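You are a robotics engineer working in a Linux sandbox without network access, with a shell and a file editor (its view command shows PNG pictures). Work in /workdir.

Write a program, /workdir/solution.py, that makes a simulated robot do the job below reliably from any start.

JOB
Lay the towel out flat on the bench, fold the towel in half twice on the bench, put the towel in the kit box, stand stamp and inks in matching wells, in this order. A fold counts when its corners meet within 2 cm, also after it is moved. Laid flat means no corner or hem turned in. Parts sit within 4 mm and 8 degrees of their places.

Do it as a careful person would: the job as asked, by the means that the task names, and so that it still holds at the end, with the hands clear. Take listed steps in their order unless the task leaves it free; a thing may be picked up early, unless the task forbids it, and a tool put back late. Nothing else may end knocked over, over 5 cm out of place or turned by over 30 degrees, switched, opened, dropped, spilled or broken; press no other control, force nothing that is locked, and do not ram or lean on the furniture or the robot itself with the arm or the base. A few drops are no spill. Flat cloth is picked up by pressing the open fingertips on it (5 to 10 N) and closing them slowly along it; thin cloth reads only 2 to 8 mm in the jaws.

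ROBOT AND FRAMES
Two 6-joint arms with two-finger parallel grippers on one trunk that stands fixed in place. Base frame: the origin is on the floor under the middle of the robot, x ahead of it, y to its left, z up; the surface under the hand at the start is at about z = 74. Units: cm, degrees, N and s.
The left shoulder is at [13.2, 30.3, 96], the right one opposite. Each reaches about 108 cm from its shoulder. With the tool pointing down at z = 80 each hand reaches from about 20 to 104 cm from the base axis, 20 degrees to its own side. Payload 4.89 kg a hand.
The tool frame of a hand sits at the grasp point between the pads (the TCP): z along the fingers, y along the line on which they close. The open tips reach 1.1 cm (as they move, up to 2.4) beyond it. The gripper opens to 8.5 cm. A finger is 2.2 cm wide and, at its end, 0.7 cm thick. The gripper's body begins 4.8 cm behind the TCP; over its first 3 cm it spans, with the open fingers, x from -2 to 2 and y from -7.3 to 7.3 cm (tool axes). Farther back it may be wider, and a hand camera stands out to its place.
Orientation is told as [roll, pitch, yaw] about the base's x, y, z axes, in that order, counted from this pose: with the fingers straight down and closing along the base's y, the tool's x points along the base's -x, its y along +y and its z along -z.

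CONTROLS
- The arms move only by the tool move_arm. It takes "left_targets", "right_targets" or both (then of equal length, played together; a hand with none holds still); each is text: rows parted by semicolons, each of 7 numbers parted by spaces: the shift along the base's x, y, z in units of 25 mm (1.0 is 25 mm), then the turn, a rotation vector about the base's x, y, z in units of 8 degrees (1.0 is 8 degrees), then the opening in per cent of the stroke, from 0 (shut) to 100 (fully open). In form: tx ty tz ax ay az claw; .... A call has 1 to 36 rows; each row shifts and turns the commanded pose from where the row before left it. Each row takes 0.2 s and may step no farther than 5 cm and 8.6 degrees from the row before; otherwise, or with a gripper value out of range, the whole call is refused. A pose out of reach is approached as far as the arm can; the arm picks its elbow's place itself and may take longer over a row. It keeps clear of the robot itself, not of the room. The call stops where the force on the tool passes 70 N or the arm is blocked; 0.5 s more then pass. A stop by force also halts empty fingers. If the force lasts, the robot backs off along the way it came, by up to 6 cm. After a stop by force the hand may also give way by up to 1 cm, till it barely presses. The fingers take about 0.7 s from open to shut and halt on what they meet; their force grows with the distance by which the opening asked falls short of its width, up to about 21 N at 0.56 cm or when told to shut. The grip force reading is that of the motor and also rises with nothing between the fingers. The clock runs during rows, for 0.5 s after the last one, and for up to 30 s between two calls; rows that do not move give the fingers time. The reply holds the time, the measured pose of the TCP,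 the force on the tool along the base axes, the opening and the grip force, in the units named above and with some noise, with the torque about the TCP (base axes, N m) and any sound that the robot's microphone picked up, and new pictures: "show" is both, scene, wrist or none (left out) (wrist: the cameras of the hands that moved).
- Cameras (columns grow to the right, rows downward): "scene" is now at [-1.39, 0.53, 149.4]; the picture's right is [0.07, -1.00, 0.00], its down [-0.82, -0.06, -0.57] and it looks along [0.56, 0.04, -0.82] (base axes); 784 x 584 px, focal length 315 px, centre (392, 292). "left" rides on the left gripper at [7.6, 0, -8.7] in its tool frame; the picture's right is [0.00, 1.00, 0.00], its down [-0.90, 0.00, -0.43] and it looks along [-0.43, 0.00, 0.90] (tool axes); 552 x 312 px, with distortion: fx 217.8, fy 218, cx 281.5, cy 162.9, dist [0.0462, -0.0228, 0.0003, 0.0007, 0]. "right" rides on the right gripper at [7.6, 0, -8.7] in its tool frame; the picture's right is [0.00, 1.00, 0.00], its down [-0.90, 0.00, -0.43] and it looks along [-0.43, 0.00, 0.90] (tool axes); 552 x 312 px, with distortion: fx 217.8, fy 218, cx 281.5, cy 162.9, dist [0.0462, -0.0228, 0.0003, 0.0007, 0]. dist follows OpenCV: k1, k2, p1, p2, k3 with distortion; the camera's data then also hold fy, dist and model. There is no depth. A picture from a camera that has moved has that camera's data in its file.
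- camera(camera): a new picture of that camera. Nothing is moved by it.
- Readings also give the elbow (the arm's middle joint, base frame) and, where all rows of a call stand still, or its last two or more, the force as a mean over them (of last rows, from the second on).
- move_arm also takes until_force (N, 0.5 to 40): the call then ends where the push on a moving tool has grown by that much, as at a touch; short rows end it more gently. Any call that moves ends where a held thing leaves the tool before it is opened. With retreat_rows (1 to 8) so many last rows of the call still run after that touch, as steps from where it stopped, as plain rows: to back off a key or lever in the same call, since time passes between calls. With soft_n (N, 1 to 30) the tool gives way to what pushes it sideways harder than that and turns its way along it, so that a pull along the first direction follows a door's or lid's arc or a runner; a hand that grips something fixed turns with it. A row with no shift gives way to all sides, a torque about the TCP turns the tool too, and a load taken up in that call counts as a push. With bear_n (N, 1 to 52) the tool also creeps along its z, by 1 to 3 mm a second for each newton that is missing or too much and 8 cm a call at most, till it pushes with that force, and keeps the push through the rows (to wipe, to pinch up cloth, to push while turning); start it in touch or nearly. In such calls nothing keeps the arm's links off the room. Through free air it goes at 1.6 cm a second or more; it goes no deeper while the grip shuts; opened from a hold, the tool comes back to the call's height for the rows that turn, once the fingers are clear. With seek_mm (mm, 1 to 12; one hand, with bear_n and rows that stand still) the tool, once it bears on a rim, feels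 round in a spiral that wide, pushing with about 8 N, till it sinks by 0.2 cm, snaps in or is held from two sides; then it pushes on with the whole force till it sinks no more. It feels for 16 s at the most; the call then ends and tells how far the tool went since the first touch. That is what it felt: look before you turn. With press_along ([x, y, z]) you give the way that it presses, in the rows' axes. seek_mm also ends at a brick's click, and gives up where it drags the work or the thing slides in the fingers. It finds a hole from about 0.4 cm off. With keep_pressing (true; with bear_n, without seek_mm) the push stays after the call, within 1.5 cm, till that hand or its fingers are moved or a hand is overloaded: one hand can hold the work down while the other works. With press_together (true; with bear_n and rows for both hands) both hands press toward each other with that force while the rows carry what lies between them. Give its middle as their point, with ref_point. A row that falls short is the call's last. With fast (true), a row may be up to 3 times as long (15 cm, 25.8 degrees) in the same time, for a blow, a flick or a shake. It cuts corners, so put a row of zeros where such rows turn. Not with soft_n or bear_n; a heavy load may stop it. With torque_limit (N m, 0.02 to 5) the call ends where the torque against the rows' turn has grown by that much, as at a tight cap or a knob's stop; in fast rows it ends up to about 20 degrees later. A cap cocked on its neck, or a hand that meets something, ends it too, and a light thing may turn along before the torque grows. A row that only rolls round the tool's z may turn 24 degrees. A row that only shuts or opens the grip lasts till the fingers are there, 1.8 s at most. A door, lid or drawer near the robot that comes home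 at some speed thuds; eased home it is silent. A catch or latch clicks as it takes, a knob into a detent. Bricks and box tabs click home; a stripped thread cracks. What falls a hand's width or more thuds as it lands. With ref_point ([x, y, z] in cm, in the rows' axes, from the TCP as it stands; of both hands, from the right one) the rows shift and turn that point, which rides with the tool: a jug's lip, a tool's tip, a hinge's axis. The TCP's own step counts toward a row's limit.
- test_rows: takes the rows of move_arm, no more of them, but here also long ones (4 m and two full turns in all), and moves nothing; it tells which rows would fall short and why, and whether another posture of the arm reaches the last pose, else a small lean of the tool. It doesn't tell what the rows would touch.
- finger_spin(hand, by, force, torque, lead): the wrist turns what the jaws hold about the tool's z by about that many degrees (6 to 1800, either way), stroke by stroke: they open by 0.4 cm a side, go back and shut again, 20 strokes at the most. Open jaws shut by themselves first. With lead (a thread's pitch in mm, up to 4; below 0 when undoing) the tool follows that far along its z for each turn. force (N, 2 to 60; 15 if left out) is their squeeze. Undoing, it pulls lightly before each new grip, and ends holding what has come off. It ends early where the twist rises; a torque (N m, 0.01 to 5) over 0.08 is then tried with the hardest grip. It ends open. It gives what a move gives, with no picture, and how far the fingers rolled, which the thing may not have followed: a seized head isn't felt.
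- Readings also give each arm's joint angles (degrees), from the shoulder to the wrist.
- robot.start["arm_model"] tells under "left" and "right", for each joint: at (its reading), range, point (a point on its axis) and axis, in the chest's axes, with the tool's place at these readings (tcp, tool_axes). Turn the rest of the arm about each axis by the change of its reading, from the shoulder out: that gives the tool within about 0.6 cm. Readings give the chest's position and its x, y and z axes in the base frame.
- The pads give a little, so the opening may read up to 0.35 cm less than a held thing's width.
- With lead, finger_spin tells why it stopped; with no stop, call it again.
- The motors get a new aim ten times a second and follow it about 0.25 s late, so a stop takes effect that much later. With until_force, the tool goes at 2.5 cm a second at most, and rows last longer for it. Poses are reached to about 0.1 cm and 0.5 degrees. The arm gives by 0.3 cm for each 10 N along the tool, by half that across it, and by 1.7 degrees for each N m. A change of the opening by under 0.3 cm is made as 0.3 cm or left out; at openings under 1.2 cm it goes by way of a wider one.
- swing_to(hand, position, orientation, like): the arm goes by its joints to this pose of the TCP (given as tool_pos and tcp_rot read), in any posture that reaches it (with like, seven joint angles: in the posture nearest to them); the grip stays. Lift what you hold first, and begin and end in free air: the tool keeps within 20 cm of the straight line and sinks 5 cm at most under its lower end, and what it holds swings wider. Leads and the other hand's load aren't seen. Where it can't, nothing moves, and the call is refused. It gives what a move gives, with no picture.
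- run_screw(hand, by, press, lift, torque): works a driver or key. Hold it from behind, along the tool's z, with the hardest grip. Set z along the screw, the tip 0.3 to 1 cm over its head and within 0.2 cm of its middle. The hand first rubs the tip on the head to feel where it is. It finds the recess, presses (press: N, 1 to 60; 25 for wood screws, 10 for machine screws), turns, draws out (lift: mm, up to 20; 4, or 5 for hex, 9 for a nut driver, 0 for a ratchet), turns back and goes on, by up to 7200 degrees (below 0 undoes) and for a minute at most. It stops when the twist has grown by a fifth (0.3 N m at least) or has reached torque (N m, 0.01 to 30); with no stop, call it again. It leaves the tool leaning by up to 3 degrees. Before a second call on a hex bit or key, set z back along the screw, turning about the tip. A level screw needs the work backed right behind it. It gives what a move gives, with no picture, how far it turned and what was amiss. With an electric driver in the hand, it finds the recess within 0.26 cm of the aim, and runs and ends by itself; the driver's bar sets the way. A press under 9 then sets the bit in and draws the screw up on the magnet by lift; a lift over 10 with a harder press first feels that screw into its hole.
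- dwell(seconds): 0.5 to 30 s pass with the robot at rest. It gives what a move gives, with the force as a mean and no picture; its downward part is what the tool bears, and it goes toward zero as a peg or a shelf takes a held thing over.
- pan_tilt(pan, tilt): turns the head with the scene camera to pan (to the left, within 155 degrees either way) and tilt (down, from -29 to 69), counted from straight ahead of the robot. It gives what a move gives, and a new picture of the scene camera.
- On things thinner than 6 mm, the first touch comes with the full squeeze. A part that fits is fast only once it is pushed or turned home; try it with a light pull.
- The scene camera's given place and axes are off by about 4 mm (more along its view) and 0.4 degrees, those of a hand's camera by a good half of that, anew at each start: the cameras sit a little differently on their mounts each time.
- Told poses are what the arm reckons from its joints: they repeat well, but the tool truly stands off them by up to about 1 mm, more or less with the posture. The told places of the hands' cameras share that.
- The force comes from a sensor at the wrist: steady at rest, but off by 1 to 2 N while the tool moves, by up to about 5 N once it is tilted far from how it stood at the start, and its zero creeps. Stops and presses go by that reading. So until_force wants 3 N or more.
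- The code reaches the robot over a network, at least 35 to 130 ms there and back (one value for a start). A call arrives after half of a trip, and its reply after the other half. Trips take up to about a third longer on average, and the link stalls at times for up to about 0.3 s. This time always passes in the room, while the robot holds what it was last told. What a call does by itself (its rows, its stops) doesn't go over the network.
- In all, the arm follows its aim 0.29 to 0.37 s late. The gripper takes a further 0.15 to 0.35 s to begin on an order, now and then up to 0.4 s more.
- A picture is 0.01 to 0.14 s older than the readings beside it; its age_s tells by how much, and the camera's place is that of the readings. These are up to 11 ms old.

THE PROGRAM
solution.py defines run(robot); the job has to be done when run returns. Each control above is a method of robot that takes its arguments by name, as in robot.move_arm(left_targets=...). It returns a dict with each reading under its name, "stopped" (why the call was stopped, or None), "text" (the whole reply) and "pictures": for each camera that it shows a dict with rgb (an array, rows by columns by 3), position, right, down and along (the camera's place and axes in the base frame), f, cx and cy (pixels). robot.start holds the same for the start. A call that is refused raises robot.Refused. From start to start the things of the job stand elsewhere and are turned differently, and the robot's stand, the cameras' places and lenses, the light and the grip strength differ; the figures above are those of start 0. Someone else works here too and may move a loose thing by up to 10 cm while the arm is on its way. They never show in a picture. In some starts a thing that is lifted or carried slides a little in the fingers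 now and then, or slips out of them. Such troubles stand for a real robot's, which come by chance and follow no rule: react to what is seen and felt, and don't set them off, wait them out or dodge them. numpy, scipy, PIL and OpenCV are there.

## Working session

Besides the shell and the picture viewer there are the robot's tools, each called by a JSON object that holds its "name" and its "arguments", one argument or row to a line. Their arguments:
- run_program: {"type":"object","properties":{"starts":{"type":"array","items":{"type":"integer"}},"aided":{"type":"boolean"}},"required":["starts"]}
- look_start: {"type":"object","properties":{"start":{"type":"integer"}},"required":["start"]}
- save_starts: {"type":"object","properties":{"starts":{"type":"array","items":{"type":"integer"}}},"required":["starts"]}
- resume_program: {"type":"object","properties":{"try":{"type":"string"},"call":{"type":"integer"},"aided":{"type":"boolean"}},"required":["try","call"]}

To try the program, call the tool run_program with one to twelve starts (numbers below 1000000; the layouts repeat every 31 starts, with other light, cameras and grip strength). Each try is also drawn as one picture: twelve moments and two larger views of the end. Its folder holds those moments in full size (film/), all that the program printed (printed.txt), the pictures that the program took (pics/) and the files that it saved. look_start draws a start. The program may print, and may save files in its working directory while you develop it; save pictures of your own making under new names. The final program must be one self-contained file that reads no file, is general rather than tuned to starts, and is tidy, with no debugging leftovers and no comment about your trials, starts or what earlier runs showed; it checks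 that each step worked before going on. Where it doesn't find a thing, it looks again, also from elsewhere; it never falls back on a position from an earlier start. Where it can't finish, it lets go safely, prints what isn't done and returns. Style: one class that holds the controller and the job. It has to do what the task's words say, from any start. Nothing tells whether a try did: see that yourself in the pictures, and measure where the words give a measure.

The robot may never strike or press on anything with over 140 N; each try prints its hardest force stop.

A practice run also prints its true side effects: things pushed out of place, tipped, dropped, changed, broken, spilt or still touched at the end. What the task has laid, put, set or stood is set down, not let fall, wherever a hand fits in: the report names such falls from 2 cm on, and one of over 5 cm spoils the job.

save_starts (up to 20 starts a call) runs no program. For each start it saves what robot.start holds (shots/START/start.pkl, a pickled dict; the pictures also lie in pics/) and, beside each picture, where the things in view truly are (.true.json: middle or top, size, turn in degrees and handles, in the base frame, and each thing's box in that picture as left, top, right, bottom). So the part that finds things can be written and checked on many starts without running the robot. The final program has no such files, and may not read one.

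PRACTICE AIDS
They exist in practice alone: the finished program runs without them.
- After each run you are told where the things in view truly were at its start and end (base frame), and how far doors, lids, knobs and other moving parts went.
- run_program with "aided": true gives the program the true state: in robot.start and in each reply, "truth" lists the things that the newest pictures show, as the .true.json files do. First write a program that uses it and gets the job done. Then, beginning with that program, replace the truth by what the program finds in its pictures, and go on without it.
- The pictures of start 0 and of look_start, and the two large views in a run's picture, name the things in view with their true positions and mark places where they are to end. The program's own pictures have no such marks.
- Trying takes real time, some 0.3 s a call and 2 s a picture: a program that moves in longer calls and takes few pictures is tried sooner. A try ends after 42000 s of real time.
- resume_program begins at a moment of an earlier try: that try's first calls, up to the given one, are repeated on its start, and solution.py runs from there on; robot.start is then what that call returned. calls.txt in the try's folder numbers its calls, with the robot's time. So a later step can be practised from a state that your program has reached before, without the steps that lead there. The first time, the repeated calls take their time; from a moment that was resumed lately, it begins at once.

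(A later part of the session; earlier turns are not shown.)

View /workdir/tmp/a.png

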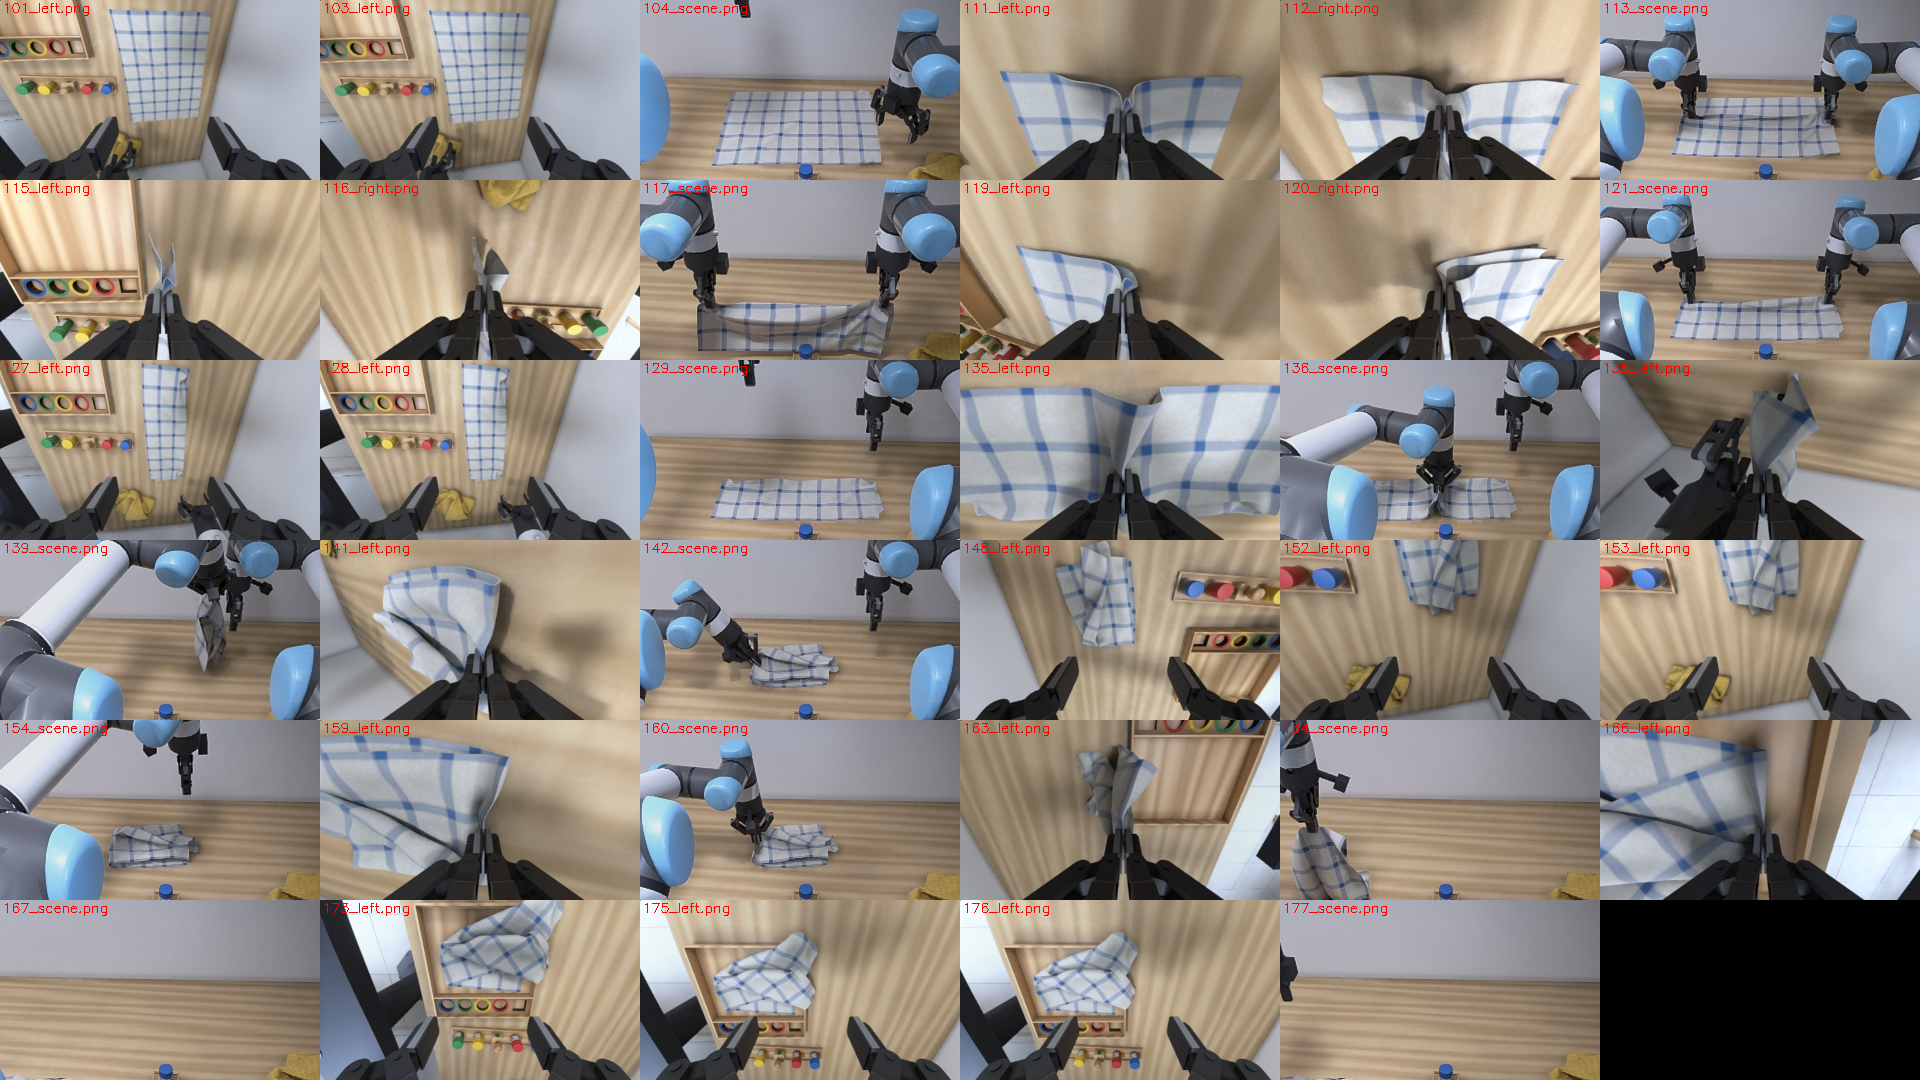

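```bash
cd /workdir && python3 - <<'E'
import sys,glob,re; sys.path.insert(0,'dev')
from off import *
for run in sorted(glob.glob('runs/034*')):
    R={r[0]:r for r in recs(run)}
    for l in open(run+'/log.txt'):
        w=l.split()
        if l.startswith('>> GAP f2') and not 'see' in l:
            r=R[int(w[3])]; K=np.array(r[3]['towel']['own_corners']); j=KitJob(SimpleNamespace(start=r[2]))
            if 'pin' in l:
                h=min(HANDS,key=j.width); p=j.pose(h); mv=np.argsort(np.linalg.norm(K-p[:3],axis=1))
                u=j.unit((K[mv[2:]].mean(0)-K[mv[:2]].mean(0))[:2]); v=j.leftward(u); v*=np.sign(v[0]); A=np.array([[*u,0],[*v,0],[0,0,1]])
                print(run[5:],h,mv,'pin',((K[mv[:2]]-p[:3])@A.T).round(1).tolist(),j.width(h))
            else:
                o=np.array([*K[mv[2:]].mean(0)[:2],74.1]); print('   ',w[2],((K[mv]-o)@A.T).round(1).tolist(),*(['hand',A@(j.pose(h)[:3]-o),j.pose(h)[4:6]] if 'hold' in l else []))
E
rm -f tmp/a.png; python3 - <<'E'
import cv2,numpy as np
a=[cv2.resize(cv2.imread(f)[60:300,40:320],None,fx=2.2,fy=2.2,interpolation=cv2.INTER_CUBIC) for f in ('/workdir/runs/034_start22/v056.png','/workdir/runs/034_start9/v463.png','/workdir/runs/034_start9/v227.png')]
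cv2.imwrite('/workdir/tmp/a.png',np.hstack(a))
E
```

```text
034_start16 right [3 0 1 2] pin [[-3.6, -6.7, -2.0], [-4.1, -7.3, -2.8]] 0.93
    f2.hold [[-5.5, 3.8, 6.1], [-7.0, 2.0, 5.6], [-0.2, -0.1, 0.0], [0.2, 0.1, 0.7]] hand [-2.9  8.4  1.8] [-0.5 34.8]
    f2.rel [[1.9, -0.1, 0.1], [0.5, -2.0, 0.8], [-0.3, -0.1, 0.0], [0.3, 0.1, 0.2]]
    f2.iron [[2.0, -0.3, 0.3], [0.4, -2.1, 0.7], [-0.3, -0.1, 0.0], [0.3, 0.1, 0.2]]
034_start16 left [1 2 3 0] pin [[-3.2, -6.4, -0.4], [-2.4, -7.1, -0.8]] 0.61
    f2.hold [[-4.8, 0.3, 2.6], [-3.9, -0.8, 1.9], [-0.2, 0.2, 0.6], [0.2, -0.2, 0.5]] hand [-2.9  7.8  1.7] [16.8  6.8]
    f2.rel [[0.7, -0.6, 0.8], [1.5, -0.7, 0.7], [-0.1, 0.2, 0.3], [0.1, -0.2, 0.2]]
    f2.iron [[0.7, -0.6, 0.8], [1.5, -0.7, 0.7], [-0.1, 0.2, 0.3], [0.1, -0.2, 0.2]]
034_start17 left [1 2 0 3] pin [[-2.3, -4.1, 2.8], [-3.5, -6.1, -0.9]] 0.31
    f2.hold [[0.4, 1.9, 1.4], [-4.4, -1.0, 4.3], [-0.0, 2.4, 1.3], [0.0, -2.4, 0.0]] hand [-3.2  5.4  1.6] [ -6.4 -35. ]
    f2.rel [[0.7, 2.2, 0.2], [0.1, -1.5, 1.1], [0.1, 2.4, 0.3], [-0.1, -2.4, 0.0]]
    f2.iron [[0.9, 2.2, 0.2], [1.1, -1.7, 0.1], [0.1, 2.4, 0.3], [-0.1, -2.4, 0.0]]
034_start22 right [0 3 1 2] pin [[-3.7, -7.7, -2.5], [-4.5, -7.8, -2.7]] 1.04
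    f2.hold [[-2.9, -1.0, 1.3], [-23.4, 3.8, 0.7], [-0.2, -0.3, 1.0], [0.2, 0.3, 0.0]] hand [-2.5  7.3  1.7] [ 1.1 35.1]
    f2.rel [[1.5, -0.7, 2.8], [-23.7, 3.9, 0.7], [0.0, -0.5, 0.4], [-0.0, 0.5, 0.0]]
    f2.iron [[3.3, -0.6, 0.0], [-23.2, 4.0, 0.7], [0.0, -0.6, 0.0], [-0.0, 0.6, 0.0]]
034_start29 left [1 2 0 3] pin [[-3.6, -6.4, 0.5], [-4.2, -6.8, -2.2]] 0.36
    f2.hold [[-2.5, 1.5, 4.5], [-7.0, 1.6, 0.6], [-0.1, -0.3, 0.6], [0.1, 0.3, 0.7]] hand [-3.2  8.1  1.7] [ -0.8 -35.4]
    f2.rel [[1.2, 0.6, 0.0], [0.6, -0.2, 2.0], [-0.2, -0.2, 0.2], [0.2, 0.2, 0.2]]
    f2.iron [[1.3, 0.2, 0.0], [1.1, -0.3, 1.0], [-0.2, -0.2, 0.2], [0.2, 0.2, 0.2]]
034_start4 left [3 0 2 1] pin [[-2.5, -3.4, 0.5], [-3.2, -8.1, -1.7]] 0.32
    f2.hold [[-4.8, 4.5, 3.8], [-4.7, -0.9, 3.9], [-0.8, -0.4, 0.8], [0.8, 0.4, 0.7]] hand [-3.3  7.8  1.7] [ -2.  -34.9]
    f2.rel [[1.3, 3.8, 1.3], [-0.6, -1.5, 0.5], [-0.8, -0.4, 0.2], [0.8, 0.4, 0.8]]
    f2.iron [[1.4, 3.7, 0.1], [-0.9, -1.7, 0.0], [-0.7, -0.4, 0.2], [0.7, 0.4, 0.8]]
034_start7 left [3 0 2 1] pin [[-3.0, -6.3, 1.4], [-3.6, -8.1, -1.3]] 0.35
    f2.hold [[1.2, 2.4, 1.8], [-0.1, 0.8, 1.1], [-0.2, -0.2, 0.6], [0.2, 0.2, 0.6]] hand [-3.   8.   1.7] [  2.2 -35. ]
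    f2.rel [[1.9, 0.7, 0.0], [-0.3, -0.4, 1.0], [-0.3, -0.2, 0.3], [0.3, 0.2, 0.3]]
    f2.iron [[2.1, 0.6, 0.0], [-0.0, -1.0, 0.4], [-0.3, -0.2, 0.4], [0.3, 0.2, 0.4]]
034_start9 left [3 0 2 1] pin [[-4.0, -5.4, -1.2], [-3.7, -7.3, -2.6]] 0.68
    f2.hold [[-0.8, 4.3, 3.0], [-3.7, 0.3, 3.0], [-0.6, -0.6, 0.2], [0.6, 0.6, 0.8]] hand [-2.7  8.5  1.7] [  0.7 -35. ]
    f2.rel [[0.4, 4.6, 2.4], [-2.3, -0.1, 2.4], [-0.6, -0.6, 0.2], [0.6, 0.6, 0.9]]
    f2.iron [[1.1, 4.1, 0.6], [-0.8, 0.0, 1.1], [-0.6, -0.6, 0.1], [0.6, 0.6, 0.8]]
034_start9 left [1 2 3 0] pin [[-2.4, -5.7, -1.4], [-3.1, -5.6, 0.9]] 0.36
    f2.hold [[-6.5, 2.5, 2.8], [-4.8, 3.2, 6.1], [-0.5, -0.0, 0.2], [0.5, 0.0, 0.0]] hand [-3.   8.3  1.8] [ -0.3 -35.3]
    f2.rel [[-2.8, -0.0, 3.5], [2.5, 0.5, 0.0], [-0.5, 0.0, 0.2], [0.5, -0.0, 0.0]]
    f2.iron [[1.7, -0.3, 0.6], [2.6, 0.6, 0.0], [-0.4, -0.0, 0.2], [0.4, 0.0, 0.0]]
```

View /workdir/tmp/a.png

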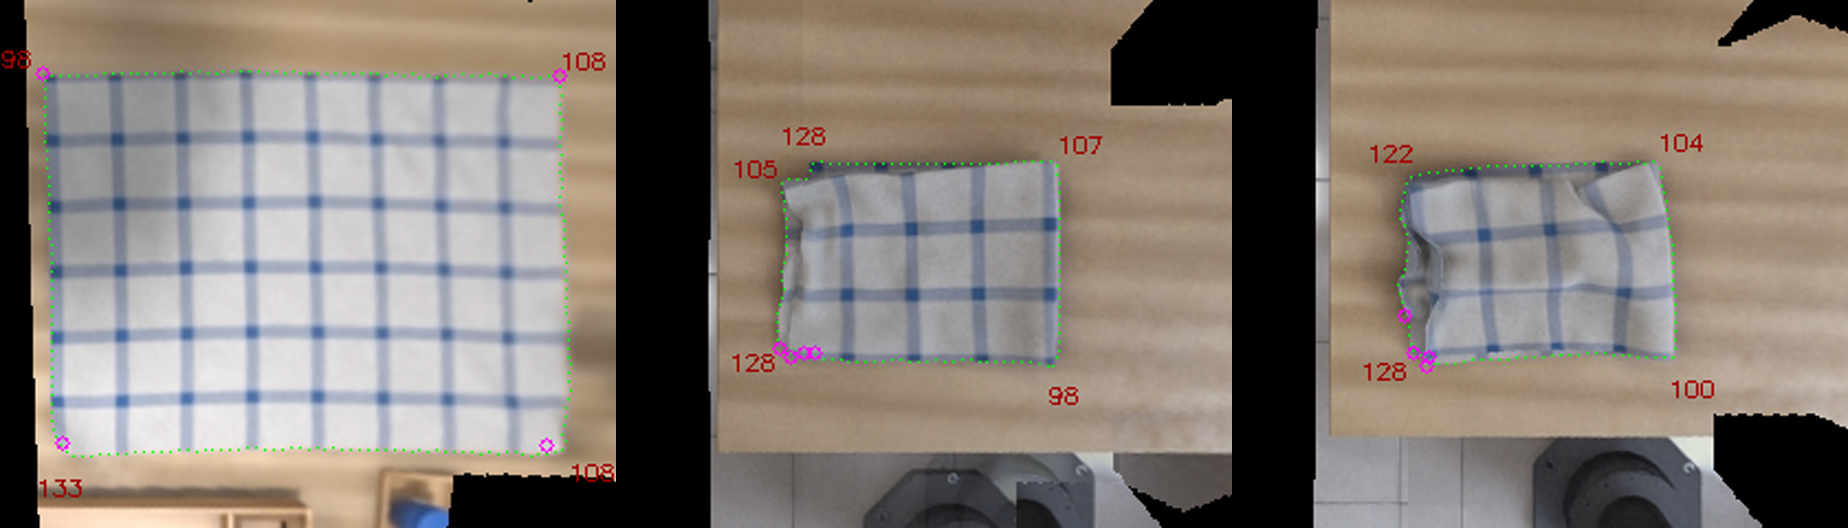

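```bash
cd /workdir && cat > tmp/e.py <<'E'
import sys; sys.path.insert(0,'dev')
from ed import *
H='50_towel_hold.py'; S='40_towel_see.py'; F='60_fold.py'
sub('00_head.py','from scipy.optimize import least_squares\n','')
sub('00_head.py','HOVER = 0.12                    # of a smoothing finger over the cloth, so as not to drag it\n','DOUBLED = 0.225                 # jaws wider than this hold more than one layer\n')
sub('00_head.py','BITES = (2.4, 4.2, 3.2, 5.4)','BITES = (3.0, 4.2, 2.5, 5.4)')
sub('00_head.py','CREASE_BITES = (1.6, 2.2, 2.8)','CREASE_BITES = (4.2, 5.0, 3.4)')
sub(S,'angle=angle[i], turn=0.0,','angle=angle[i], hem=None,')
method(S,'find_towel','''
    def find_towel(self, distance=52):
        """The whole outline of the towel, from as many pictures as that takes."""
        near = self.towel_near
        for _ in range(2):
            pictures, target = [], near + [0.0, (distance - 36) / 2]
            for _ in range(4):
                pictures.append(self.look_at(target, distance))
                shape = self.silhouette(pictures, near, 55, 0.15)
                if shape is None or shape.cut.sum() < 4:
                    break
                hidden = shape.outline[shape.cut]
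                worst = max(hidden, key=lambda p: min(self.gap(p, one.position) for one in pictures))
                target = 0.7 * worst + 0.3 * shape.centre
            if shape is not None:
                self.towel_near = shape.centre
                return shape
            near = self.map_room().towel
        raise RuntimeError("the towel was not found")

    def overhead(self, hand, point, height):
        """The pose whose camera stands straight above a point, or as nearly as the arm allows."""
        outward = self.unit(point - self.arms[hand].base[:2])
        pose = self.at(point, 0.0, self.heading(outward), 18 * outward)
        pose[:3] = np.append(point, BENCH_Z + height) - self.turn_of(pose).apply(CAMERA_MOUNT)
        while self.posture(hand, pose).spare < 1.2:
            pose = self.shifted(pose, -outward)
        return pose

    def scan(self, shape):
        """An outline seen anew from above its corners, where raised cloth can't hide a gap."""
        pictures, corners = list(shape.pictures), self.corners_of(shape)
        for pair in corners.values():
            self.travel({hand: self.overhead(hand, corner.point - corner.out, 25)
                         for hand, corner in pair.items()}, opening=STROKE)
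            pictures += map(self.picture, HANDS)
        return self.silhouette(pictures, shape.centre, 36, 0.1) or shape
''')
sub(S,"centre=grid.points[mask][:, :2].mean(axis=0), grid=grid,\n","centre=grid.points[mask][:, :2].mean(axis=0), grid=grid,\n                               pictures=pictures,\n")
sub('20_see.py','[-7.6, 0, 8.7 + TIP]','CAMERA_MOUNT')
sub('00_head.py','WRIST_RANGE =','CAMERA_MOUNT = (-7.6, 0.0, 8.7 + TIP)   # a hand\'s camera, from its fingertips\nWRIST_RANGE =')
E
python3 tmp/e.py; grep -n "7\.6" src/*.py; python3 -c "
import json;print(json.load(open('start0/pics/000_left.json')))"
```

```text
src/00_head.py:22:CAMERA_MOUNT = (-7.6, 0.0, 8.7 + TIP)   # a hand's camera, from its fingertips
src/70_parts.py:5:        pose = self.at(point + 7.6 * self.toward(yaw), BENCH_Z + height, yaw)
{'position': [43.53, 53.93, 117.52], 'right': [0.0004, 1.0, -0.0004], 'down': [0.9026, -0.0001, 0.4305], 'along': [0.4305, -0.0005, -0.9026], 'f': 217.8, 'cx': 281.5, 'cy': 162.9, 'fy': 218.0, 'dist': [0.0462, -0.0228, 0.0003, 0.0007, 0], 'model': 'radial', 'age_s': 0.108}
```

```bash
cd /workdir && cat > tmp/e.py <<'E'
import sys; sys.path.insert(0,'dev')
from ed import *
H='50_towel_hold.py'; S='40_towel_see.py'; F='60_fold.py'
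method(S,'overhead','''
    def overhead(self, hand, point, height):
        """The pose whose camera stands straight above a point, or as nearly as the arm allows."""
        outward = self.unit(point - self.arms[hand].base[:2])
        for strain in range(50):
            pose = self.at(point, 0.0, self.site.angle - 90 * SIDE[hand], 3 * min(strain, 12) * outward)
            pose[:3] = np.append(point - max(strain - 12, 0) * outward, BENCH_Z + height)
            pose[:3] -= self.turn_of(pose).apply(CAMERA_MOUNT)
            if self.posture(hand, pose).spare > 1.2:
                break
        return pose
''')
sub(S,'corner.point - corner.out, 25)','corner.point + corner.aside, 25)')
method(H,'grips_on','''
    def grips_on(self, hand, tip, bite):
        """The ways to pinch a tip that leave the wrist free to turn it as far as planned.

        One finger stands on the cloth and the other sweeps the tip toward it.
        """
        now, hem = self.pose(hand)[3], tip.hem
        swings = {swing: abs(swing) / 30 for swing in (0, 15, -15, 30, -30, 42, -42)}
        if hem and hem.plain and hem.out @ tip.out > 0.45:
            swings[self.wrap(self.heading(hem.out) - self.heading(tip.out))] = -0.5
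        for swing, oddness in swings.items():
            out = self.toward(self.heading(tip.out) + swing)
            across, turns, slant = self.leftward(out), np.zeros(2), 0.0
            if hem:
                slant = np.clip(np.degrees(np.arcsin(SIDE[hand] * out @ hem.left)), 0, 60)
                turns += hem.turn + self.wrap(self.heading(hem.out) - self.heading(out))
                turns[1] -= SIDE[hand] * slant
            inset = 2.2 * np.sin(np.radians(swing)) * min(abs(swing) / 45, 1)
            middle = tip.point + inset * across - (bite - 0.8) / 2 * out
            for pose in self.stances(hand, middle, out, 2.0, bite + 0.8):
                twist = abs(self.posture(hand, pose).twist + turns).max()
                if twist < WRIST_RANGE:
                    cost = (oddness + (np.hypot(*pose[4:6]) / 30) ** 2 + twist / 600
                            + abs(pose[3] - now) / 900)
                    yield SimpleNamespace(pose=pose, out=out, bite=bite, cost=cost, tip=tip, slant=slant,
                                          hung_yaw=pose[3] + turns[0], last_yaw=pose[3] + turns[1])
''')
sub(H,'''one further `out`."""
''','''one further `out`."""
        feet = middle + np.outer((-1, 0, 1), (opening / 2 + 0.4) * out)
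        if max(self.elbow_room(feet).min(), self.depth_in_bay(feet).min()) < 1.7:
            return
''')
sub('30_survey.py','''    def choose_site(self):''','''    def elbow_room(self, points):
        """How far a fingertip on the bench is from other things, or from slipping off its edge."""
        return np.minimum(self.clearance(points), self.on_bench(points) + 1.2)

    def choose_site(self):''')
sub(H,'''        same.turn = tip.turn + self.wrap(self.heading(tip.out) - self.heading(same.out))
''','''        same.hem = tip.hem
''')
method(H,'plan_pair','''
    def plan_pair(self, tips, plain=False):
        """Grips on the two ends of what may be a hem, or plainly is one; or None."""
        left = self.unit(tips["left"].point - tips["right"].point)
        out = self.leftward(left)
        hem = SimpleNamespace(left=left, plain=plain and HEM_GRIPS,
                              out=out if (tips["left"].out + tips["right"].out) @ out > 0 else -out,
                              turn=self.wrap(self.heading(self.site.left) - self.heading(left)))
        return self.plan_grips({hand: SimpleNamespace(**{**vars(tip), "hem": hem})
                                for hand, tip in tips.items()})
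''')
method(H,'turning','')
sub(H,'self.plan_pair({"left": left, "right": right})','self.plan_pair({"left": left, "right": right}, wide_open)')
sub('00_head.py','FOLDING_BITES =','HEM_GRIPS = True\nFOLDING_BITES =')
method(H,'iron','')
method(H,'slide','')
method(H,'release','''
    def release(self, outs, draw=3.5):
        """Open the hands and draw them out from under the cloth."""
        self.set_jaws(outs, 1.6)
        poses = {hand: self.pose(hand) for hand in outs}
        self.move({hand: [self.shifted(pose, (draw - 1) * outs[hand], pose[2] + 0.5),
                          self.shifted(pose, draw * outs[hand], pose[2] + 3),
                          self.at(pose[:2] + draw * outs[hand], BENCH_Z + 8, pose[3])]
                   for hand, pose in poses.items()}, step=2.5)
        self.shake_off(outs)

    def release_corners(self):
        """Let go of two laid corners; one that is held doubled is left standing, not tucked under."""
        outs = {hand: self.toward(self.pose(hand)[3] + 90) for hand in HANDS}
        outs = {hand: -np.sign(out @ self.site.ahead) * out for hand, out in outs.items()}
        doubled = [hand for hand in HANDS if self.width(hand) > DOUBLED]
        if doubled:
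            self.move({hand: [self.at(self.pose(hand)[:2] + 0.7 * outs[hand], BENCH_Z + 0.5,
                                      self.pose(hand)[3])] for hand in doubled})
        self.release({hand: out * (hand not in doubled) for hand, out in outs.items()})
''')
method(H,'spread','''
    def spread(self, grips):
        """Hang the towel from two corners, pull it taut, and lay it on the site toward the robot.

        Gives the places where the corners were laid.
        """
        grips = self.take(grips)
        starts = {hand: self.pose(hand) for hand in HANDS}
        span = self.gap(*starts.values()) - 1.5

        def abreast(ahead, z, span, aside=0.0):
            return {hand: self.at(self.on_site(ahead, aside + SIDE[hand] * span / 2), BENCH_Z + z,
                                  grips[hand].hung_yaw) for hand in HANDS}

        hung = abreast(0, TOWEL_SHORT + 4, span, min(span - TOWEL_LONG + 4, 0) / 2)
        self.carry({hand: [self.shifted(0.8 * starts[hand] + 0.2 * hung[hand], z=BENCH_Z + 20), hung[hand]]
                    for hand in HANDS}, step=3.5, ease=6)
        span = self.tauten(TOWEL_DIAGONAL, {"left": 1.0, "right": 0.0})
        if self.holding() == ["left"] or (span < TOWEL_SHORT and len(self.holding()) == 2):
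            self.set_jaws(["right"], STROKE)
            self.trail()
            return []
        drop = TOWEL_SHORT - 2 if span < TOWEL_LONG else TOWEL_LONG * TOWEL_SHORT / TOWEL_DIAGONAL
        near = TOWEL_SHORT / 2 - drop
        reserve = np.clip(self.on_bench(self.on_site(TOWEL_SHORT / 2, 0)), 3.5, 6.5)
        self.carry({hand: [pose] for hand, pose in abreast(near + drop + reserve, drop + 1.5, span).items()},
                   step=3.0, ease=6)
        paths = {}
        for hand, grip in grips.items():
            places = [self.on_site(near, SIDE[hand] * half) for half in np.arange(span / 2, 12, -0.5)]
            place = next((p for p in places if min(self.clearance(p), self.on_bench(p)) > 3.5), places[-1])
            out = -self.toward(self.site.angle - SIDE[hand] * grip.slant)
            last = self.laying_pose(hand, place, BENCH_Z + 1.0, grip.last_yaw, out)
            halfway = self.shifted((self.pose(hand) + last) / 2, -1.5 * self.site.ahead)
            paths[hand] = [halfway, self.shifted(last, 2.0 * self.site.ahead, BENCH_Z + 3.0), last]
        self.carry(paths, step=2.5, ease=3)
        self.release_corners()
        self.towel_near = self.site.centre
        return [path[-1] for path in paths.values()]
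''')
sub(H,'step=0.5 * max(shares.values()), ease=1, until_force=3)','step=0.4 * max(shares.values()) ** 1.5, ease=1, until_force=3)')
sub(H,'''            self.take({"left": min(grips, key=cost)})''','''            self.take({"left": min(grips, key=cost)}, BITES[1:])''')
method(H,'lay_flat','''
    def lay_flat(self):
        """Work on the towel until its outline is the whole rectangle, and give that outline."""
        areas, laid = [], []
        for _ in range(24):
            try:
                shape = self.find_towel()
                if self.lies_open(shape):
                    shape, flat = self.smooth_out(shape)
                    if flat:
                        return shape
                areas.append(shape.area)
                stuck = len(areas) > 4 and max(areas[-4:]) < 1.03 * max(areas[:-4])
                grips = None if stuck else self.best_pair(shape, laid)
                if grips:
                    laid = self.spread(grips)
                else:
                    areas, laid = [], []
                    self.draw_out(shape)
            except RuntimeError:
                self.put_down()
        raise RuntimeError("the towel would not lie flat")

    def lies_open(self, shape):
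        sides, corners = self.misfit(shape, TOWEL_SHORT, TOWEL_LONG)
        return sides < 11 and corners < 8 and shape.area > 0.74 * TOWEL_LONG * TOWEL_SHORT
''')
method(H,'in_reach','')
open('src/55_smooth.py','w').write('''
    # ------------------------------------------------------------------ smoothing

    def smooth_out(self, shape):
        """Sweep out pleats and turned edges while that helps.  Gives the outline, and if it is flat."""
        totals = []
        while self.lies_open(shape) and len(totals) < 8:
            if not self.well_placed(shape) and self.slide(shape):
                shape = self.find_towel()
            if max(self.misfit(shape, TOWEL_SHORT, TOWEL_LONG)) < 2.5:
                shape = self.scan(shape)
            corners, sides = self.flaws_of(shape, TOWEL_SHORT, TOWEL_LONG)
            sizes = np.array([flaw.size for flaw in corners + sides])
            totals.append(np.maximum(sizes - 0.6, 0).sum())
            stalled = len(totals) > 2 and totals[-1] > 0.8 * totals[-3]
            if sizes.max() < (1.15 if stalled else 0.85):
                return shape, True
            if stalled:
                break
            corners, sides = ([flaw for flaw in flaws if flaw.size > 0.75] for flaws in (corners, sides))
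            for flaw in (corners or sides) if len(totals) % 2 else (sides or corners):
                self.sweep(shape, flaw, (0, 22, -22)[(len(totals) - 1) % 3] * flaw.pointed)
            shape = self.find_towel()
        return shape, False

    def well_placed(self, shape):
        """Whether an open towel lies clear on the bench, with its far corners ready to be pinched."""
        room = min(self.clearance(shape.outline).min(), self.on_bench(shape.outline).min() - 1)
        return self.gap(shape.centre, self.site.centre) < 1.5 or (
            room > 0.5 + self.misfit(shape, TOWEL_SHORT, TOWEL_LONG)[0] / 2
            and self.plan_pair(self.corners_of(shape)["far"]) is not None)

    def flaws_of(self, shape, deep, wide):
        """For each corner and each side: where it ought to lie, and how much cloth it lacks."""
        box, corners, sides = self.box_round(shape), [], []
        if box is None:
            raise RuntimeError("the towel has lost its shape")
        lacks = np.clip([deep, wide, deep, wide] - box.sides - 0.5, 0, 9)
        ways = self.unit(np.roll(box.corners, -1, axis=0) - box.corners)
        for i, corner in enumerate(box.corners):
            lack = lacks[i - 1] * ways[i - 1] - lacks[i] * ways[i]
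            corners.append(SimpleNamespace(point=corner + lack, out=self.unit(ways[i - 1] - ways[i]),
                                           size=box.missing[i] + np.hypot(*lack), pointed=True))
            out, lack = -self.leftward(ways[i]), (lacks[i - 1] + lacks[i - 3]) / 2
            way, notch = ((shape.outline - corner) @ np.column_stack([ways[i], -out])).T
            off_middle = abs(way - box.sides[i] / 2)
            own = (off_middle < box.sides[i] / 2 - 6) & (notch < 12)
            worst = np.argmax(np.where(own, notch - 0.02 * off_middle, -np.inf))
            sides.append(SimpleNamespace(point=corner + way[worst] * ways[i] + lack * out, out=out,
                                         size=notch[worst] + lack, pointed=False))
        return corners, sides

    def pressings(self, hand, points, lean=(0.0, 0.0)):
        """The ways for the shut fingertips to go from point to point on the bench without turning."""
        points = np.array(points)
        now, outward = self.pose(hand)[3], self.heading(points[0] - self.arms[hand].base[:2])
        lean = 1.05 * max((self.leaned(hand, self.at(point, BENCH_Z + 2, outward, lean))[4:6]
                           for point in points), key=np.linalg.norm)
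        for turn in (-135, -90, -45, 0, 45, 90, 135):
            poses = [self.at(point, BENCH_Z + np.hypot(*lean) / 55, outward + turn, lean)
                     for point in points]
            if all(self.comfortable(hand, pose, 0.4) and self.headroom(pose, 0.0) > 0.6 for pose in poses):
                cost = (np.hypot(*lean) / 40) ** 2 + abs(outward + turn - now) / 400
                yield SimpleNamespace(pose=poses[0], last=poses[-1], cost=cost)

    def plan_sweep(self, shape, flaw, swing):
        """The hand that sweeps out over a flaw, and how it and the pinning hand stand; or None."""
        best, outline = None, np.float32(shape.outline)
        for turn in sorted((0, 11, -11, 22, -22, 33, -33, 44, -44), key=lambda turn: abs(turn - swing)):
            if best and best.cost < 0.8 + abs(turn - swing) / 22:
                break
            depths = np.arange(-2.0, 56, 0.5)
            line = flaw.point - np.outer(depths, self.toward(self.heading(flaw.out) + turn))
            inside = np.array([cv2.pointPolygonTest(outline, tuple(point), True) for point in line])
            start = np.argmax(inside > 0) + round(2 * min(7 + 1.3 * flaw.size, 14))
            pins = start + 16 + np.flatnonzero(inside[start + 16:] > 2.2)
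            if not len(pins):
                continue
            cramped = np.flatnonzero(self.elbow_room(line[:start]) < 1.9)
            stroke = line[[start, cramped.max(initial=-1) + 1]]
            for hand in HANDS:
                options = {hand: list(self.pressings(hand, stroke)), OTHER[hand]: []}
                for pin, slope in product(pins[::-12] if options[hand] else [], (0, 36)):
                    options[OTHER[hand]] = list(self.pressings(
                        OTHER[hand], line[[pin]], slope * self.unit(stroke[1] - line[pin])))
                    stands = self.cheapest(options, 0.0)
                    if stands:
                        cost = (abs(turn - swing) / 22 + (pins[-1] - pin) / 60 + stands[hand].cost
                                + stands[OTHER[hand]].cost / 2)
                        if best is None or cost < best.cost:
                            best = SimpleNamespace(hand=hand, stands=stands, cost=cost)
                        break
        return best

    def sweep(self, shape, flaw, swing=0):
        """Pin the cloth with one hand, and stroke it out over a flaw with the other."""
        plan = self.plan_sweep(shape, flaw, swing)
        if plan:
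            self.hover(plan.stands)
            self.press({OTHER[plan.hand]: plan.stands[OTHER[plan.hand]]}, 12, keep_pressing=True)
            self.press({plan.hand: plan.stands[plan.hand]}, 3)
            self.lift(HANDS, 7)

    def hover(self, stands):
        self.travel({hand: stand.pose + [0, 0, 0.9, 0, 0, 0] for hand, stand in stands.items()},
                    over=BENCH_Z + 8, opening=0.0)

    def press(self, stands, force, **options):
        """Bear down with hovering hands, and draw them to their last places."""
        count = int(max(self.gap(stand.pose, stand.last) for stand in stands.values()) / 0.8) + 2
        shares = np.pad(np.linspace(0, 1, count), (4, 1), "edge")[-37:]
        idle = np.mean([self.state[hand + "_force"][2] for hand in stands])
        self.send({hand: self.rows_along(hand, self.pose(hand) + np.outer(shares, stand.last - stand.pose))
                   for hand, stand in stands.items()},
                  bear_n=force + np.clip(idle, -2, 1), press_along=[0, 0, -1], **options)

    def slide(self, shape):
        """Press on both ends of the open towel and slide it onto the site.  False if it can't."""
        corners = self.box_round(shape).corners
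        middle, left = corners.mean(axis=0), self.unit([1, 1, -1, -1] @ corners)
        leading = np.sign((self.site.centre - middle) @ self.site.ahead)
        for lead, half in product((9 * leading, 0, -9 * leading), (18, 13)):
            places = {hand: [middle - lead * self.leftward(left) + SIDE[hand] * half * left,
                             self.on_site(lead, SIDE[hand] * half)] for hand in HANDS}
            stands = self.cheapest({hand: list(self.pressings(hand, places[hand])) for hand in HANDS}, 0.0)
            if stands:
                self.hover(stands)
                self.press(stands, 5)
                self.lift(HANDS, 7)
                self.towel_near = self.site.centre
                return True
        return False
''')
sub('55_smooth.py','''count = int(max(self.gap(stand.pose, stand.last) for stand in stands.values()) / 0.8) + 2
        shares = np.pad(np.linspace(0, 1, count), (4, 1), "edge")[-37:]''','''length = max(self.gap(stand.pose, stand.last) for stand in stands.values())
        shares = np.pad(np.linspace(0, 1, min(int(length / 0.8) + 2, 32)), (4, 1), "edge")''')
method(F,'fold_lengthwise','''
    def fold_lengthwise(self, shape):
        """Bring the far hem over onto the near one, taut so that it can't roll under."""
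        corners = self.corners_of(shape)
        grips, goals = self.plan_pair(corners["far"], True), corners["near"]
        if grips is None:
            raise RuntimeError("the far corners are out of reach")
        grips = self.take(grips, FOLDING_BITES, 0.115)
        starts = {hand: self.pose(hand) for hand in HANDS}
        self.carry({hand: [self.shifted(start, 2 * goals[hand].ahead, BENCH_Z + 5.5)]
                    for hand, start in starts.items()}, step=2.0)
        span = self.tauten(TOWEL_LONG + 0.5, dict.fromkeys(HANDS, 0.5))
        left, right = (goals[hand].point - 2 * np.cos(np.radians(grips[hand].slant)) * goals[hand].ahead
                       for hand in HANDS)
        paths = {}
        for hand, goal in goals.items():
            place = (left + right) / 2 + SIDE[hand] * span / 2 * self.unit(left - right)
            start = self.shifted(starts[hand], (span - self.gap(*starts.values())) / 2 * goal.aside)
            out = self.toward(self.heading(goal.ahead) - SIDE[hand] * grips[hand].slant)
            last = self.laying_pose(hand, place, BENCH_Z + 1.2, grips[hand].last_yaw, out)
            paths[hand] = [self.shifted((1 - part) * start + part * last, z=BENCH_Z + height)
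                           for part, height in FOLDING_ARC]
        self.carry(paths, step=2.0)
        self.release_corners()
        self.towel_near = shape.centre + TOWEL_SHORT / 4 * goals["left"].ahead
        shape = self.find_towel()
        for flaw in self.flaws_of(shape, PAD_SHORT, TOWEL_LONG)[0][1:3]:
            self.sweep(shape, flaw)
''')
sub(F,'(bite - 1.2) * out + 0.4 * stack.ahead','(bite - 0.2) * out + 0.2 * stack.ahead')
sub(F,'''                self.iron({hand: plan.stack}, ("aside",), 2.8)
''','''                shape = self.find_towel(36)
                self.sweep(shape, min(self.flaws_of(shape, PAD_SHORT, PAD_LONG)[0],
                                      key=lambda flaw: self.gap(flaw.point, plan.stack.point)))
''')
sub(F,'(PAD_LONG / 2 - bite + 0.2) * inward','(PAD_LONG / 2 - bite - 0.5) * inward')
E
python3 tmp/e.py && dev/build.sh && cat dev/lint.py | head -20; python3 dev/lint.py; cat tmp/p.py; grep -A3 "bx.hold\|bx.rel" runs/034_start29/log.txt | cut -c1-200 | head -20
```

```text
import ast,re,sys,inspect
sys.path.insert(0,'/workdir/dev'); import core
src=open('/workdir/dev/core.py').read(); T=ast.parse(src); K=core.KitJob
attrs={n.attr for n in ast.walk(T) if isinstance(n,ast.Attribute) and isinstance(n.ctx,ast.Store)}
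for n in ast.walk(T):
    if isinstance(n,ast.Attribute) and isinstance(n.value,ast.Name) and n.value.id=='self' and n.attr not in attrs and not hasattr(K,n.attr): print('missing',n.attr,n.lineno)
    if isinstance(n,ast.Call) and isinstance(n.func,ast.Attribute) and getattr(n.func.value,'id','')=='self' and hasattr(K,n.func.attr) and not any(isinstance(a,ast.Starred) for a in n.args):
        st=isinstance(vars(K).get(n.func.attr),staticmethod)
        try: inspect.signature(getattr(K,n.func.attr)).bind(*[0]*(len(n.args)+(not st)),**{k.arg:0 for k in n.keywords if k.arg})
        except TypeError as e: print('sig',n.func.attr,n.lineno,e)
    if isinstance(n,ast.Name) and n.id.isupper() and not hasattr(core,n.id): print('undefined',n.id)
for name in [*vars(K),*vars(core)]:
    if not name.startswith('__') and len(re.findall(r'\b'+name+r'\b',src))<2: print('unused',name)
print(len(src.split('\n')),'lines;',sum(len(l)>100 for l in src.split('\n')),'long')
unused survey
unused lay_flat
unused fold_lengthwise
unused fold_crosswise
unused box_towel
unused KitJob
1845 lines; 42 long
import sys,time; sys.path.insert(0,'dev')
from off import *
def shp(j,c,u,L,W):
    v=j.leftward(u); K=[c+a*L/2*u+b*W/2*v for a,b in((1,1),(-1,1),(-1,-1),(1,-1))]
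    o=np.vstack([np.linspace(K[i],K[(i+1)%4],100)[:-1] for i in range(4)]); return SimpleNamespace(outline=j.evened(o),centre=c)
r=lambda v:str(np.round(v).astype(int).tolist()).replace(' ','')
for s in map(int,sys.argv[1:]) if sys.argv[1:] else LAY:
    j=job(s); t=time.time(); sh=shp(j,j.on_site(-8.6,0),j.site.left,47.3,17.2)
    P=sorted(j.crosswise_plans(sh,4.5),key=lambda p:p.cost)
    print(s,len(P),end=' ')
    if not P: print(); continue
    p=P[0]; print(p.grip.hand[0],r(p.grip.pose),r(p.path[-1][4:]),end=' | ')
    pl=np.append(sh.centre-PAD_LONG/2*p.grip.out,j.heading(p.grip.out))
    try:
        ready=j.ready_placing(pl[2]); e=j.plan_entry(ready,2.0); print('ready',r(ready[:2]-j.box.bay),e.grip.hand[0],r(e.grip.pose[4:]),r(e.last[4:]),end=' | ')
        for k in range(4):
            R=j.route(pl,ready); h,ps=j.plan_shove(R); pl=R[len(ps)-1]; print(h[0],len(ps),'f%d'%round(j.gap(ps[0],R[0])),'l%d'%round(np.hypot(*ps[0][4:])),r(R[6]) if k==0 else '',end='; ')
            if len(ps)==len(R): break
    except RuntimeError as e: print(e,end='')
    print(round(time.time()-t,1))
>> GAP bx.hold 548 03/12 0.6 2.0 01/23 1.5 1.3 02/13 1.1 1.0 [[-1.4,0.6,0.7],[0.0,0.0,0.6],[-1.3,1.1,1.7],[-0.9,0.3,0.7]] top 4.7
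>> w ('r', 0.55, 0)
549 t1216 r4547 draw_in/release/set_jaws  r[56.1,-47.4,76.0,-88.3,25.0,0.7] F[0.2,0.5,0.2] w1.63 
550 t1218 r4556 box_towel/draw_in/release  r[54.7,-47.4,82.0,-88.5,0.2,0.0] F[0.7,0.7,-0.2] w1.63 
--
>> GAP bx.rel 553 03/12 0.5 2.3 01/23 1.5 1.4 02/13 1.2 1.0 [[-1.4,0.6,0.7],[0.0,0.0,0.5],[-1.5,1.2,1.7],[-0.9,0.4,0.7]] top 3.5
554 t1227 r4567 find_box/views_over/travel  r[63.9,-59.8,102.6,90.1,0.1,-0.2] F[0.5,0.9,0.3] w8.51 
555 t1227 r4567 draw_in/find_box/views_over right 
556 t1233 r4572 find_towel/look_at/travel  r[63.7,-49.3,98.7,-89.9,-0.2,-0.0] F[0.4,0.4,0.9] w8.51 
```

```bash
cd /workdir && cat > tmp/s.py <<'E'
import sys,time; sys.path.insert(0,'dev')
from off import *
def shp(j,c,u,L,W):
    v=j.leftward(u); K=[c+a*L/2*u+b*W/2*v for a,b in((1,1),(-1,1),(-1,-1),(1,-1))]
    o=np.vstack([np.linspace(K[i],K[(i+1)%4],100)[:-1] for i in range(4)]); return SimpleNamespace(outline=j.evened(o),centre=c)
def d(j,sh,f):
    p=j.plan_sweep(sh,f,0)
    if not p: return '----'
    s,q=p.stands[p.hand],p.stands[OTHER[p.hand]]
    return '%s%+d/%d/%d,%d'%(p.hand[0],round(j.wrap(j.heading(s.last-s.pose)-j.heading(f.out))),j.gap(q.pose,f.point),np.hypot(*s.pose[4:]),np.hypot(*q.pose[4:]))
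for s in map(int,sys.argv[1:]) if sys.argv[1:] else LAY:
    j=job(s); t=time.time(); sh=shp(j,j.on_site(0,0),j.site.left,47.3,34.4)
    c,e=j.flaws_of(sh,34.4,47.3); g=j.plan_pair(j.corners_of(sh)['far'],True)
    print(s,j.site.centre,j.site.angle,[(round(x.slant),round(np.hypot(*x.pose[4:]))) for x in g.values()] if g else None,*[d(j,sh,f) for f in c],'|',*[d(j,sh,f) for f in e],end=' | ')
    sh=shp(j,j.on_site(-8.6,0),j.site.left,47.3,17.2); print(*[d(j,sh,f) for f in j.flaws_of(sh,17.2,47.3)[0][1:3]],end=' | ')
    p=min(j.crosswise_plans(sh,4.8),key=lambda p:p.cost); sh=shp(j,sh.centre-11.8*p.grip.out,j.site.left,23.65,17.2)
    print(d(j,sh,min(j.flaws_of(sh,17.2,23.65)[0],key=lambda f:j.gap(f.point,p.stack.point))),round(time.time()-t,1))
E
python3 tmp/s.py 0 1 3 4 5 7 8 11 12 16 17 22 26 29; python3 - <<'E'
import sys; sys.path.insert(0,'dev'); from t5 import *
for run,n,m in(('034_start29',557,548),('034_start16',409,398),('034_start7',345,335),('034_start9',254,245)):
    R={r[0]:r for r in recs('runs/'+run)}; t=R[n][3]; b=np.array(t['kit box']['centre']); print(run,np.array(t['towel']['own_corners']).mean(0)-b,np.array(t['towel']['centre'])-b,t['towel'].get('size'),R[m][2]['right_grip_width'],R[m][2]['left_grip_width'])
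E
```

```text
0 [83.  5.] 0.0 [(45, 14), (45, 18)] l+0/45/10,0 l+0/45/0,18 r+0/45/0,10 r+0/45/14,0 | l+0/45/0,0 r+0/32/0,22 r+0/45/0,0 r-11/32/43,0 | l+0/21/0,3 r+0/21/0,37 | l+0/21/0,3 0.9
1 [66. 20.] 0.0 [(0, 2), (0, 2)] l+0/45/0,0 l+0/45/0,0 r+0/45/0,0 r+0/45/0,0 | l+0/45/0,0 r+0/31/0,0 r+0/45/0,0 r+0/32/21,0 | l+0/20/0,0 r+0/21/0,37 | l+0/21/0,0 0.7
3 [66. 29.] 0.0 [(0, 2), (0, 10)] l+0/45/0,0 l+0/45/0,13 r+0/45/0,0 r+0/45/0,0 | l+0/45/0,0 l+0/32/0,29 r+0/45/0,0 l+0/32/0,37 | l+0/21/0,15 r+0/21/0,37 | l+0/21/0,15 0.6
4 [70. 34.] 0.0 [(0, 2), (45, 16)] l+0/45/0,0 l+0/45/0,31 r+0/45/0,0 r+0/45/12,0 | l+0/45/0,0 r+0/31/3,0 r+0/45/0,0 l+0/32/0,37 | l+0/21/0,34 r+0/21/0,37 | l+0/21/0,34 0.4
5 [79. 15.] 0.0 [(0, 2), (45, 14)] l+0/45/0,0 l+0/45/0,20 r+0/45/0,0 r+0/45/12,0 | l+0/45/0,0 r+0/32/0,11 r+0/45/0,0 l+0/32/9,37 | l+0/21/0,11 r+0/21/0,37 | l+0/20/0,11 0.6
7 [66. 25.] 0.0 [(0, 2), (0, 2)] l+0/45/0,0 l+0/45/0,7 r+0/45/0,0 r+0/45/0,0 | l+0/45/0,0 l+0/32/0,21 r+0/45/0,0 l+0/32/0,37 | l+0/21/0,7 r+0/21/0,37 | l+0/21/0,7 0.7
8 [81. -2.] 5.0 [(0, 10), (45, 16)] l+0/45/2,0 l+0/45/0,10 r+0/45/0,8 r+0/45/12,0 | l+0/45/0,0 r+0/31/0,26 r+0/45/0,0 r+0/31/28,37 | l+0/21/0,37 r+0/21/0,0 | r+0/21/0,0 0.8
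11 [78.  6.] 0.0 [(0, 2), (0, 16)] l+0/45/0,0 l+0/45/0,8 r+0/45/0,0 r+0/45/3,0 | l+0/45/0,0 r+0/32/0,15 r+0/45/0,0 l+0/32/14,37 | l+0/21/0,0 r+0/21/0,37 | l+0/21/0,0 0.7
12 [79.  1.] 0.0 [(0, 12), (0, 16)] l+0/45/2,0 l+0/45/0,6 r+0/45/0,4 r+0/45/3,0 | l+0/45/0,0 r+0/32/0,20 r+0/45/0,0 l+0/26/22,37 | l+0/20/0,37 r+0/21/0,37 | l+0/21/0,37 0.7
16 [87.  6.] -5.0 [(45, 36), (45, 22)] l+0/45/26,0 l+0/45/0,27 r+0/45/0,22 r+0/45/18,0 | l+0/45/0,0 l+0/25/0,32 r+0/45/0,0 l+22/34/42,0 | l+0/21/0,14 r+0/20/0,35 | l+0/20/0,13 0.9
17 [84. 28.] -5.0 [(45, 28), (45, 34)] l+0/45/17,0 l-11/54/0,22 r+0/45/0,5 r+0/45/31,0 | l+0/45/0,0 r+0/32/15,5 r+0/45/4,0 l+0/31/15,37 | l-11/26/0,33 r+0/20/0,37 | l-11/25/0,34 0.5
22 [78. 52.] -30.0 [(0, 38), (0, 26)] l+11/53/28,10 l-11/54/0,20 r+0/39/18,0 r+0/45/28,0 | l+0/45/0,12 l-33/38/0,23 ---- l+22/34/0,33 | l-22/38/0,43 r+0/21/17,37 | ---- 0.7
26 [79. 24.] -20.0 [(60, 24), (0, 2)] l+0/45/17,0 l+0/45/0,18 r+0/45/0,0 r+0/45/0,0 | l+0/45/0,0 l+0/31/0,40 r+0/45/0,0 l+0/31/5,37 | l+0/21/0,36 r+0/20/0,37 | l+0/21/0,36 0.5
29 [70. -5.] 0.0 [(0, 2), (0, 2)] l+0/45/0,0 l+0/45/0,0 r+0/45/0,0 r+0/45/0,0 | l+0/45/0,0 l+0/32/0,0 r+0/45/0,0 r+0/32/0,0 | l+0/21/0,37 r+0/20/0,0 | l+0/21/0,37 0.8
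034_start29 [ 7.9 12.4 -0.8] [-2.8  3.5 -0.8] None 0.55 8.51
034_start16 [ 8.4 -4.7 -0.4] [-2.7  3.2 -0.9] None 8.51 1.09
034_start7 [11.7 10.7 -0.8] [ 0.1  3.3 -0.8] None 8.5 0.23
034_start9 [12.6  9.2 -0.3] [ 1.3  3.  -0.7] None 0.36 8.53
```

```bash
cd /workdir && python3 - <<'E'
import sys; sys.path.insert(0,'dev')
from ed import *
sub('60_fold.py','(PAD_LONG / 2 - bite - 0.5) * inward','(PAD_LONG / 2 - bite - 2.2) * inward')
h='dev/harness.py'
sub(h,"if name=='find_towel':\n            b=self.box_round(r); t=self.truth.get('towel',{})","if name in('find_towel','scan'):\n            b=self.box_round(r); t=self.truth.get('towel',{})\n            if b and t and r.area>1400:\n                K=np.array(t['own_corners']); W=self.unit(np.roll(b.corners,-1,0)-b.corners); o=[]\n                for i,c in enumerate(b.corners):\n                    k=K[np.linalg.norm(K[:,:2]-c,axis=1).argmin()]; o.append(r1([(k[:2]-c)@W[i],-(k[:2]-c)@W[i-1],k[2]-74.1,b.missing[i]]))\n                log('>> CORN',name,self.n,str(o).replace(' ',''))")
sub(h,"'slide','iron'): log('>>',name,'done',self.n)","'slide','sweep','scan'): log('>>',name,'done',self.n)")
sub(h,"'slide','iron'): traced(name)","'slide','sweep','scan'): traced(name)")
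sub(h,"'sw',round(","'sl',round(getattr(g,'slant',0)),'sw',round(")
s=open('dev/x.py').read()
a=s.index('def _iron'); b=s.index('@guarded')
common=s[:a]+'''after('sweep','sw',True)
'''
open('dev/gaps.py','w').write(common)
open('dev/x1.py','w').write('''@resumed
def run(j):
    j.towel_near=j.site.centre
    sh=j.find_towel(); j.site.centre=j.site.centre+[-1.5,3]; j.slide(sh)
    sh=j.find_towel(); j.sweep(sh,j.flaws_of(sh,34.4,47.3)[0][2])
    shape=j.lay_flat(); log('>> FLAT',j.n,round(j.state['time']))
    j.phase='f1'; j.fold_lengthwise(shape)
    j.phase='f2'; h=j.fold_crosswise(3)
''')
open('dev/x.py','w').write('''ARCS=[FOLDING_ARC,((0.14,7.5),(0.33,13.0),(0.48,14.8),(0.66,14.0),(0.81,11.2),(0.93,6.8),(0.97,1.6),(1.0,1.2))]
@guarded
def run(j):
    global HEM_GRIPS,FOLDING_ARC
    j.survey(); log('>> @site',j.site.centre,j.site.angle)
    odd=int(j.robot.start['pictures']['scene']['rgb'].sum())%4
    for k in range(3):
        FOLDING_ARC=ARCS[(odd+k)%2]
        j.phase=''; shape=j.lay_flat(); log('>> FLAT',j.n,round(j.state['time']),'arc',(odd+k)%2)
        try:
            j.phase='f1'; j.fold_lengthwise(shape)
            j.phase='f2'; h=j.fold_crosswise(3)
            j.phase='bx'; j.box_towel(h,3); log('>> BOXED',j.n,round(j.state['time']))
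        except RuntimeError as e:
            log('>> ERR',j.n,str(e)[:100]); j.phase=''; j.put_down()
class Late(Exception): pass
_ft=Dev.find_towel
def _limited(self,*a):
    if self.state['time']>(900 if self.phase else 800): raise Late()
    return _ft(self,*a)
Dev.find_towel=_limited
''')
E
dev/build.sh dev/harness.py dev/saved.py dev/gaps.py dev/x1.py
```

```text
(no output)
```

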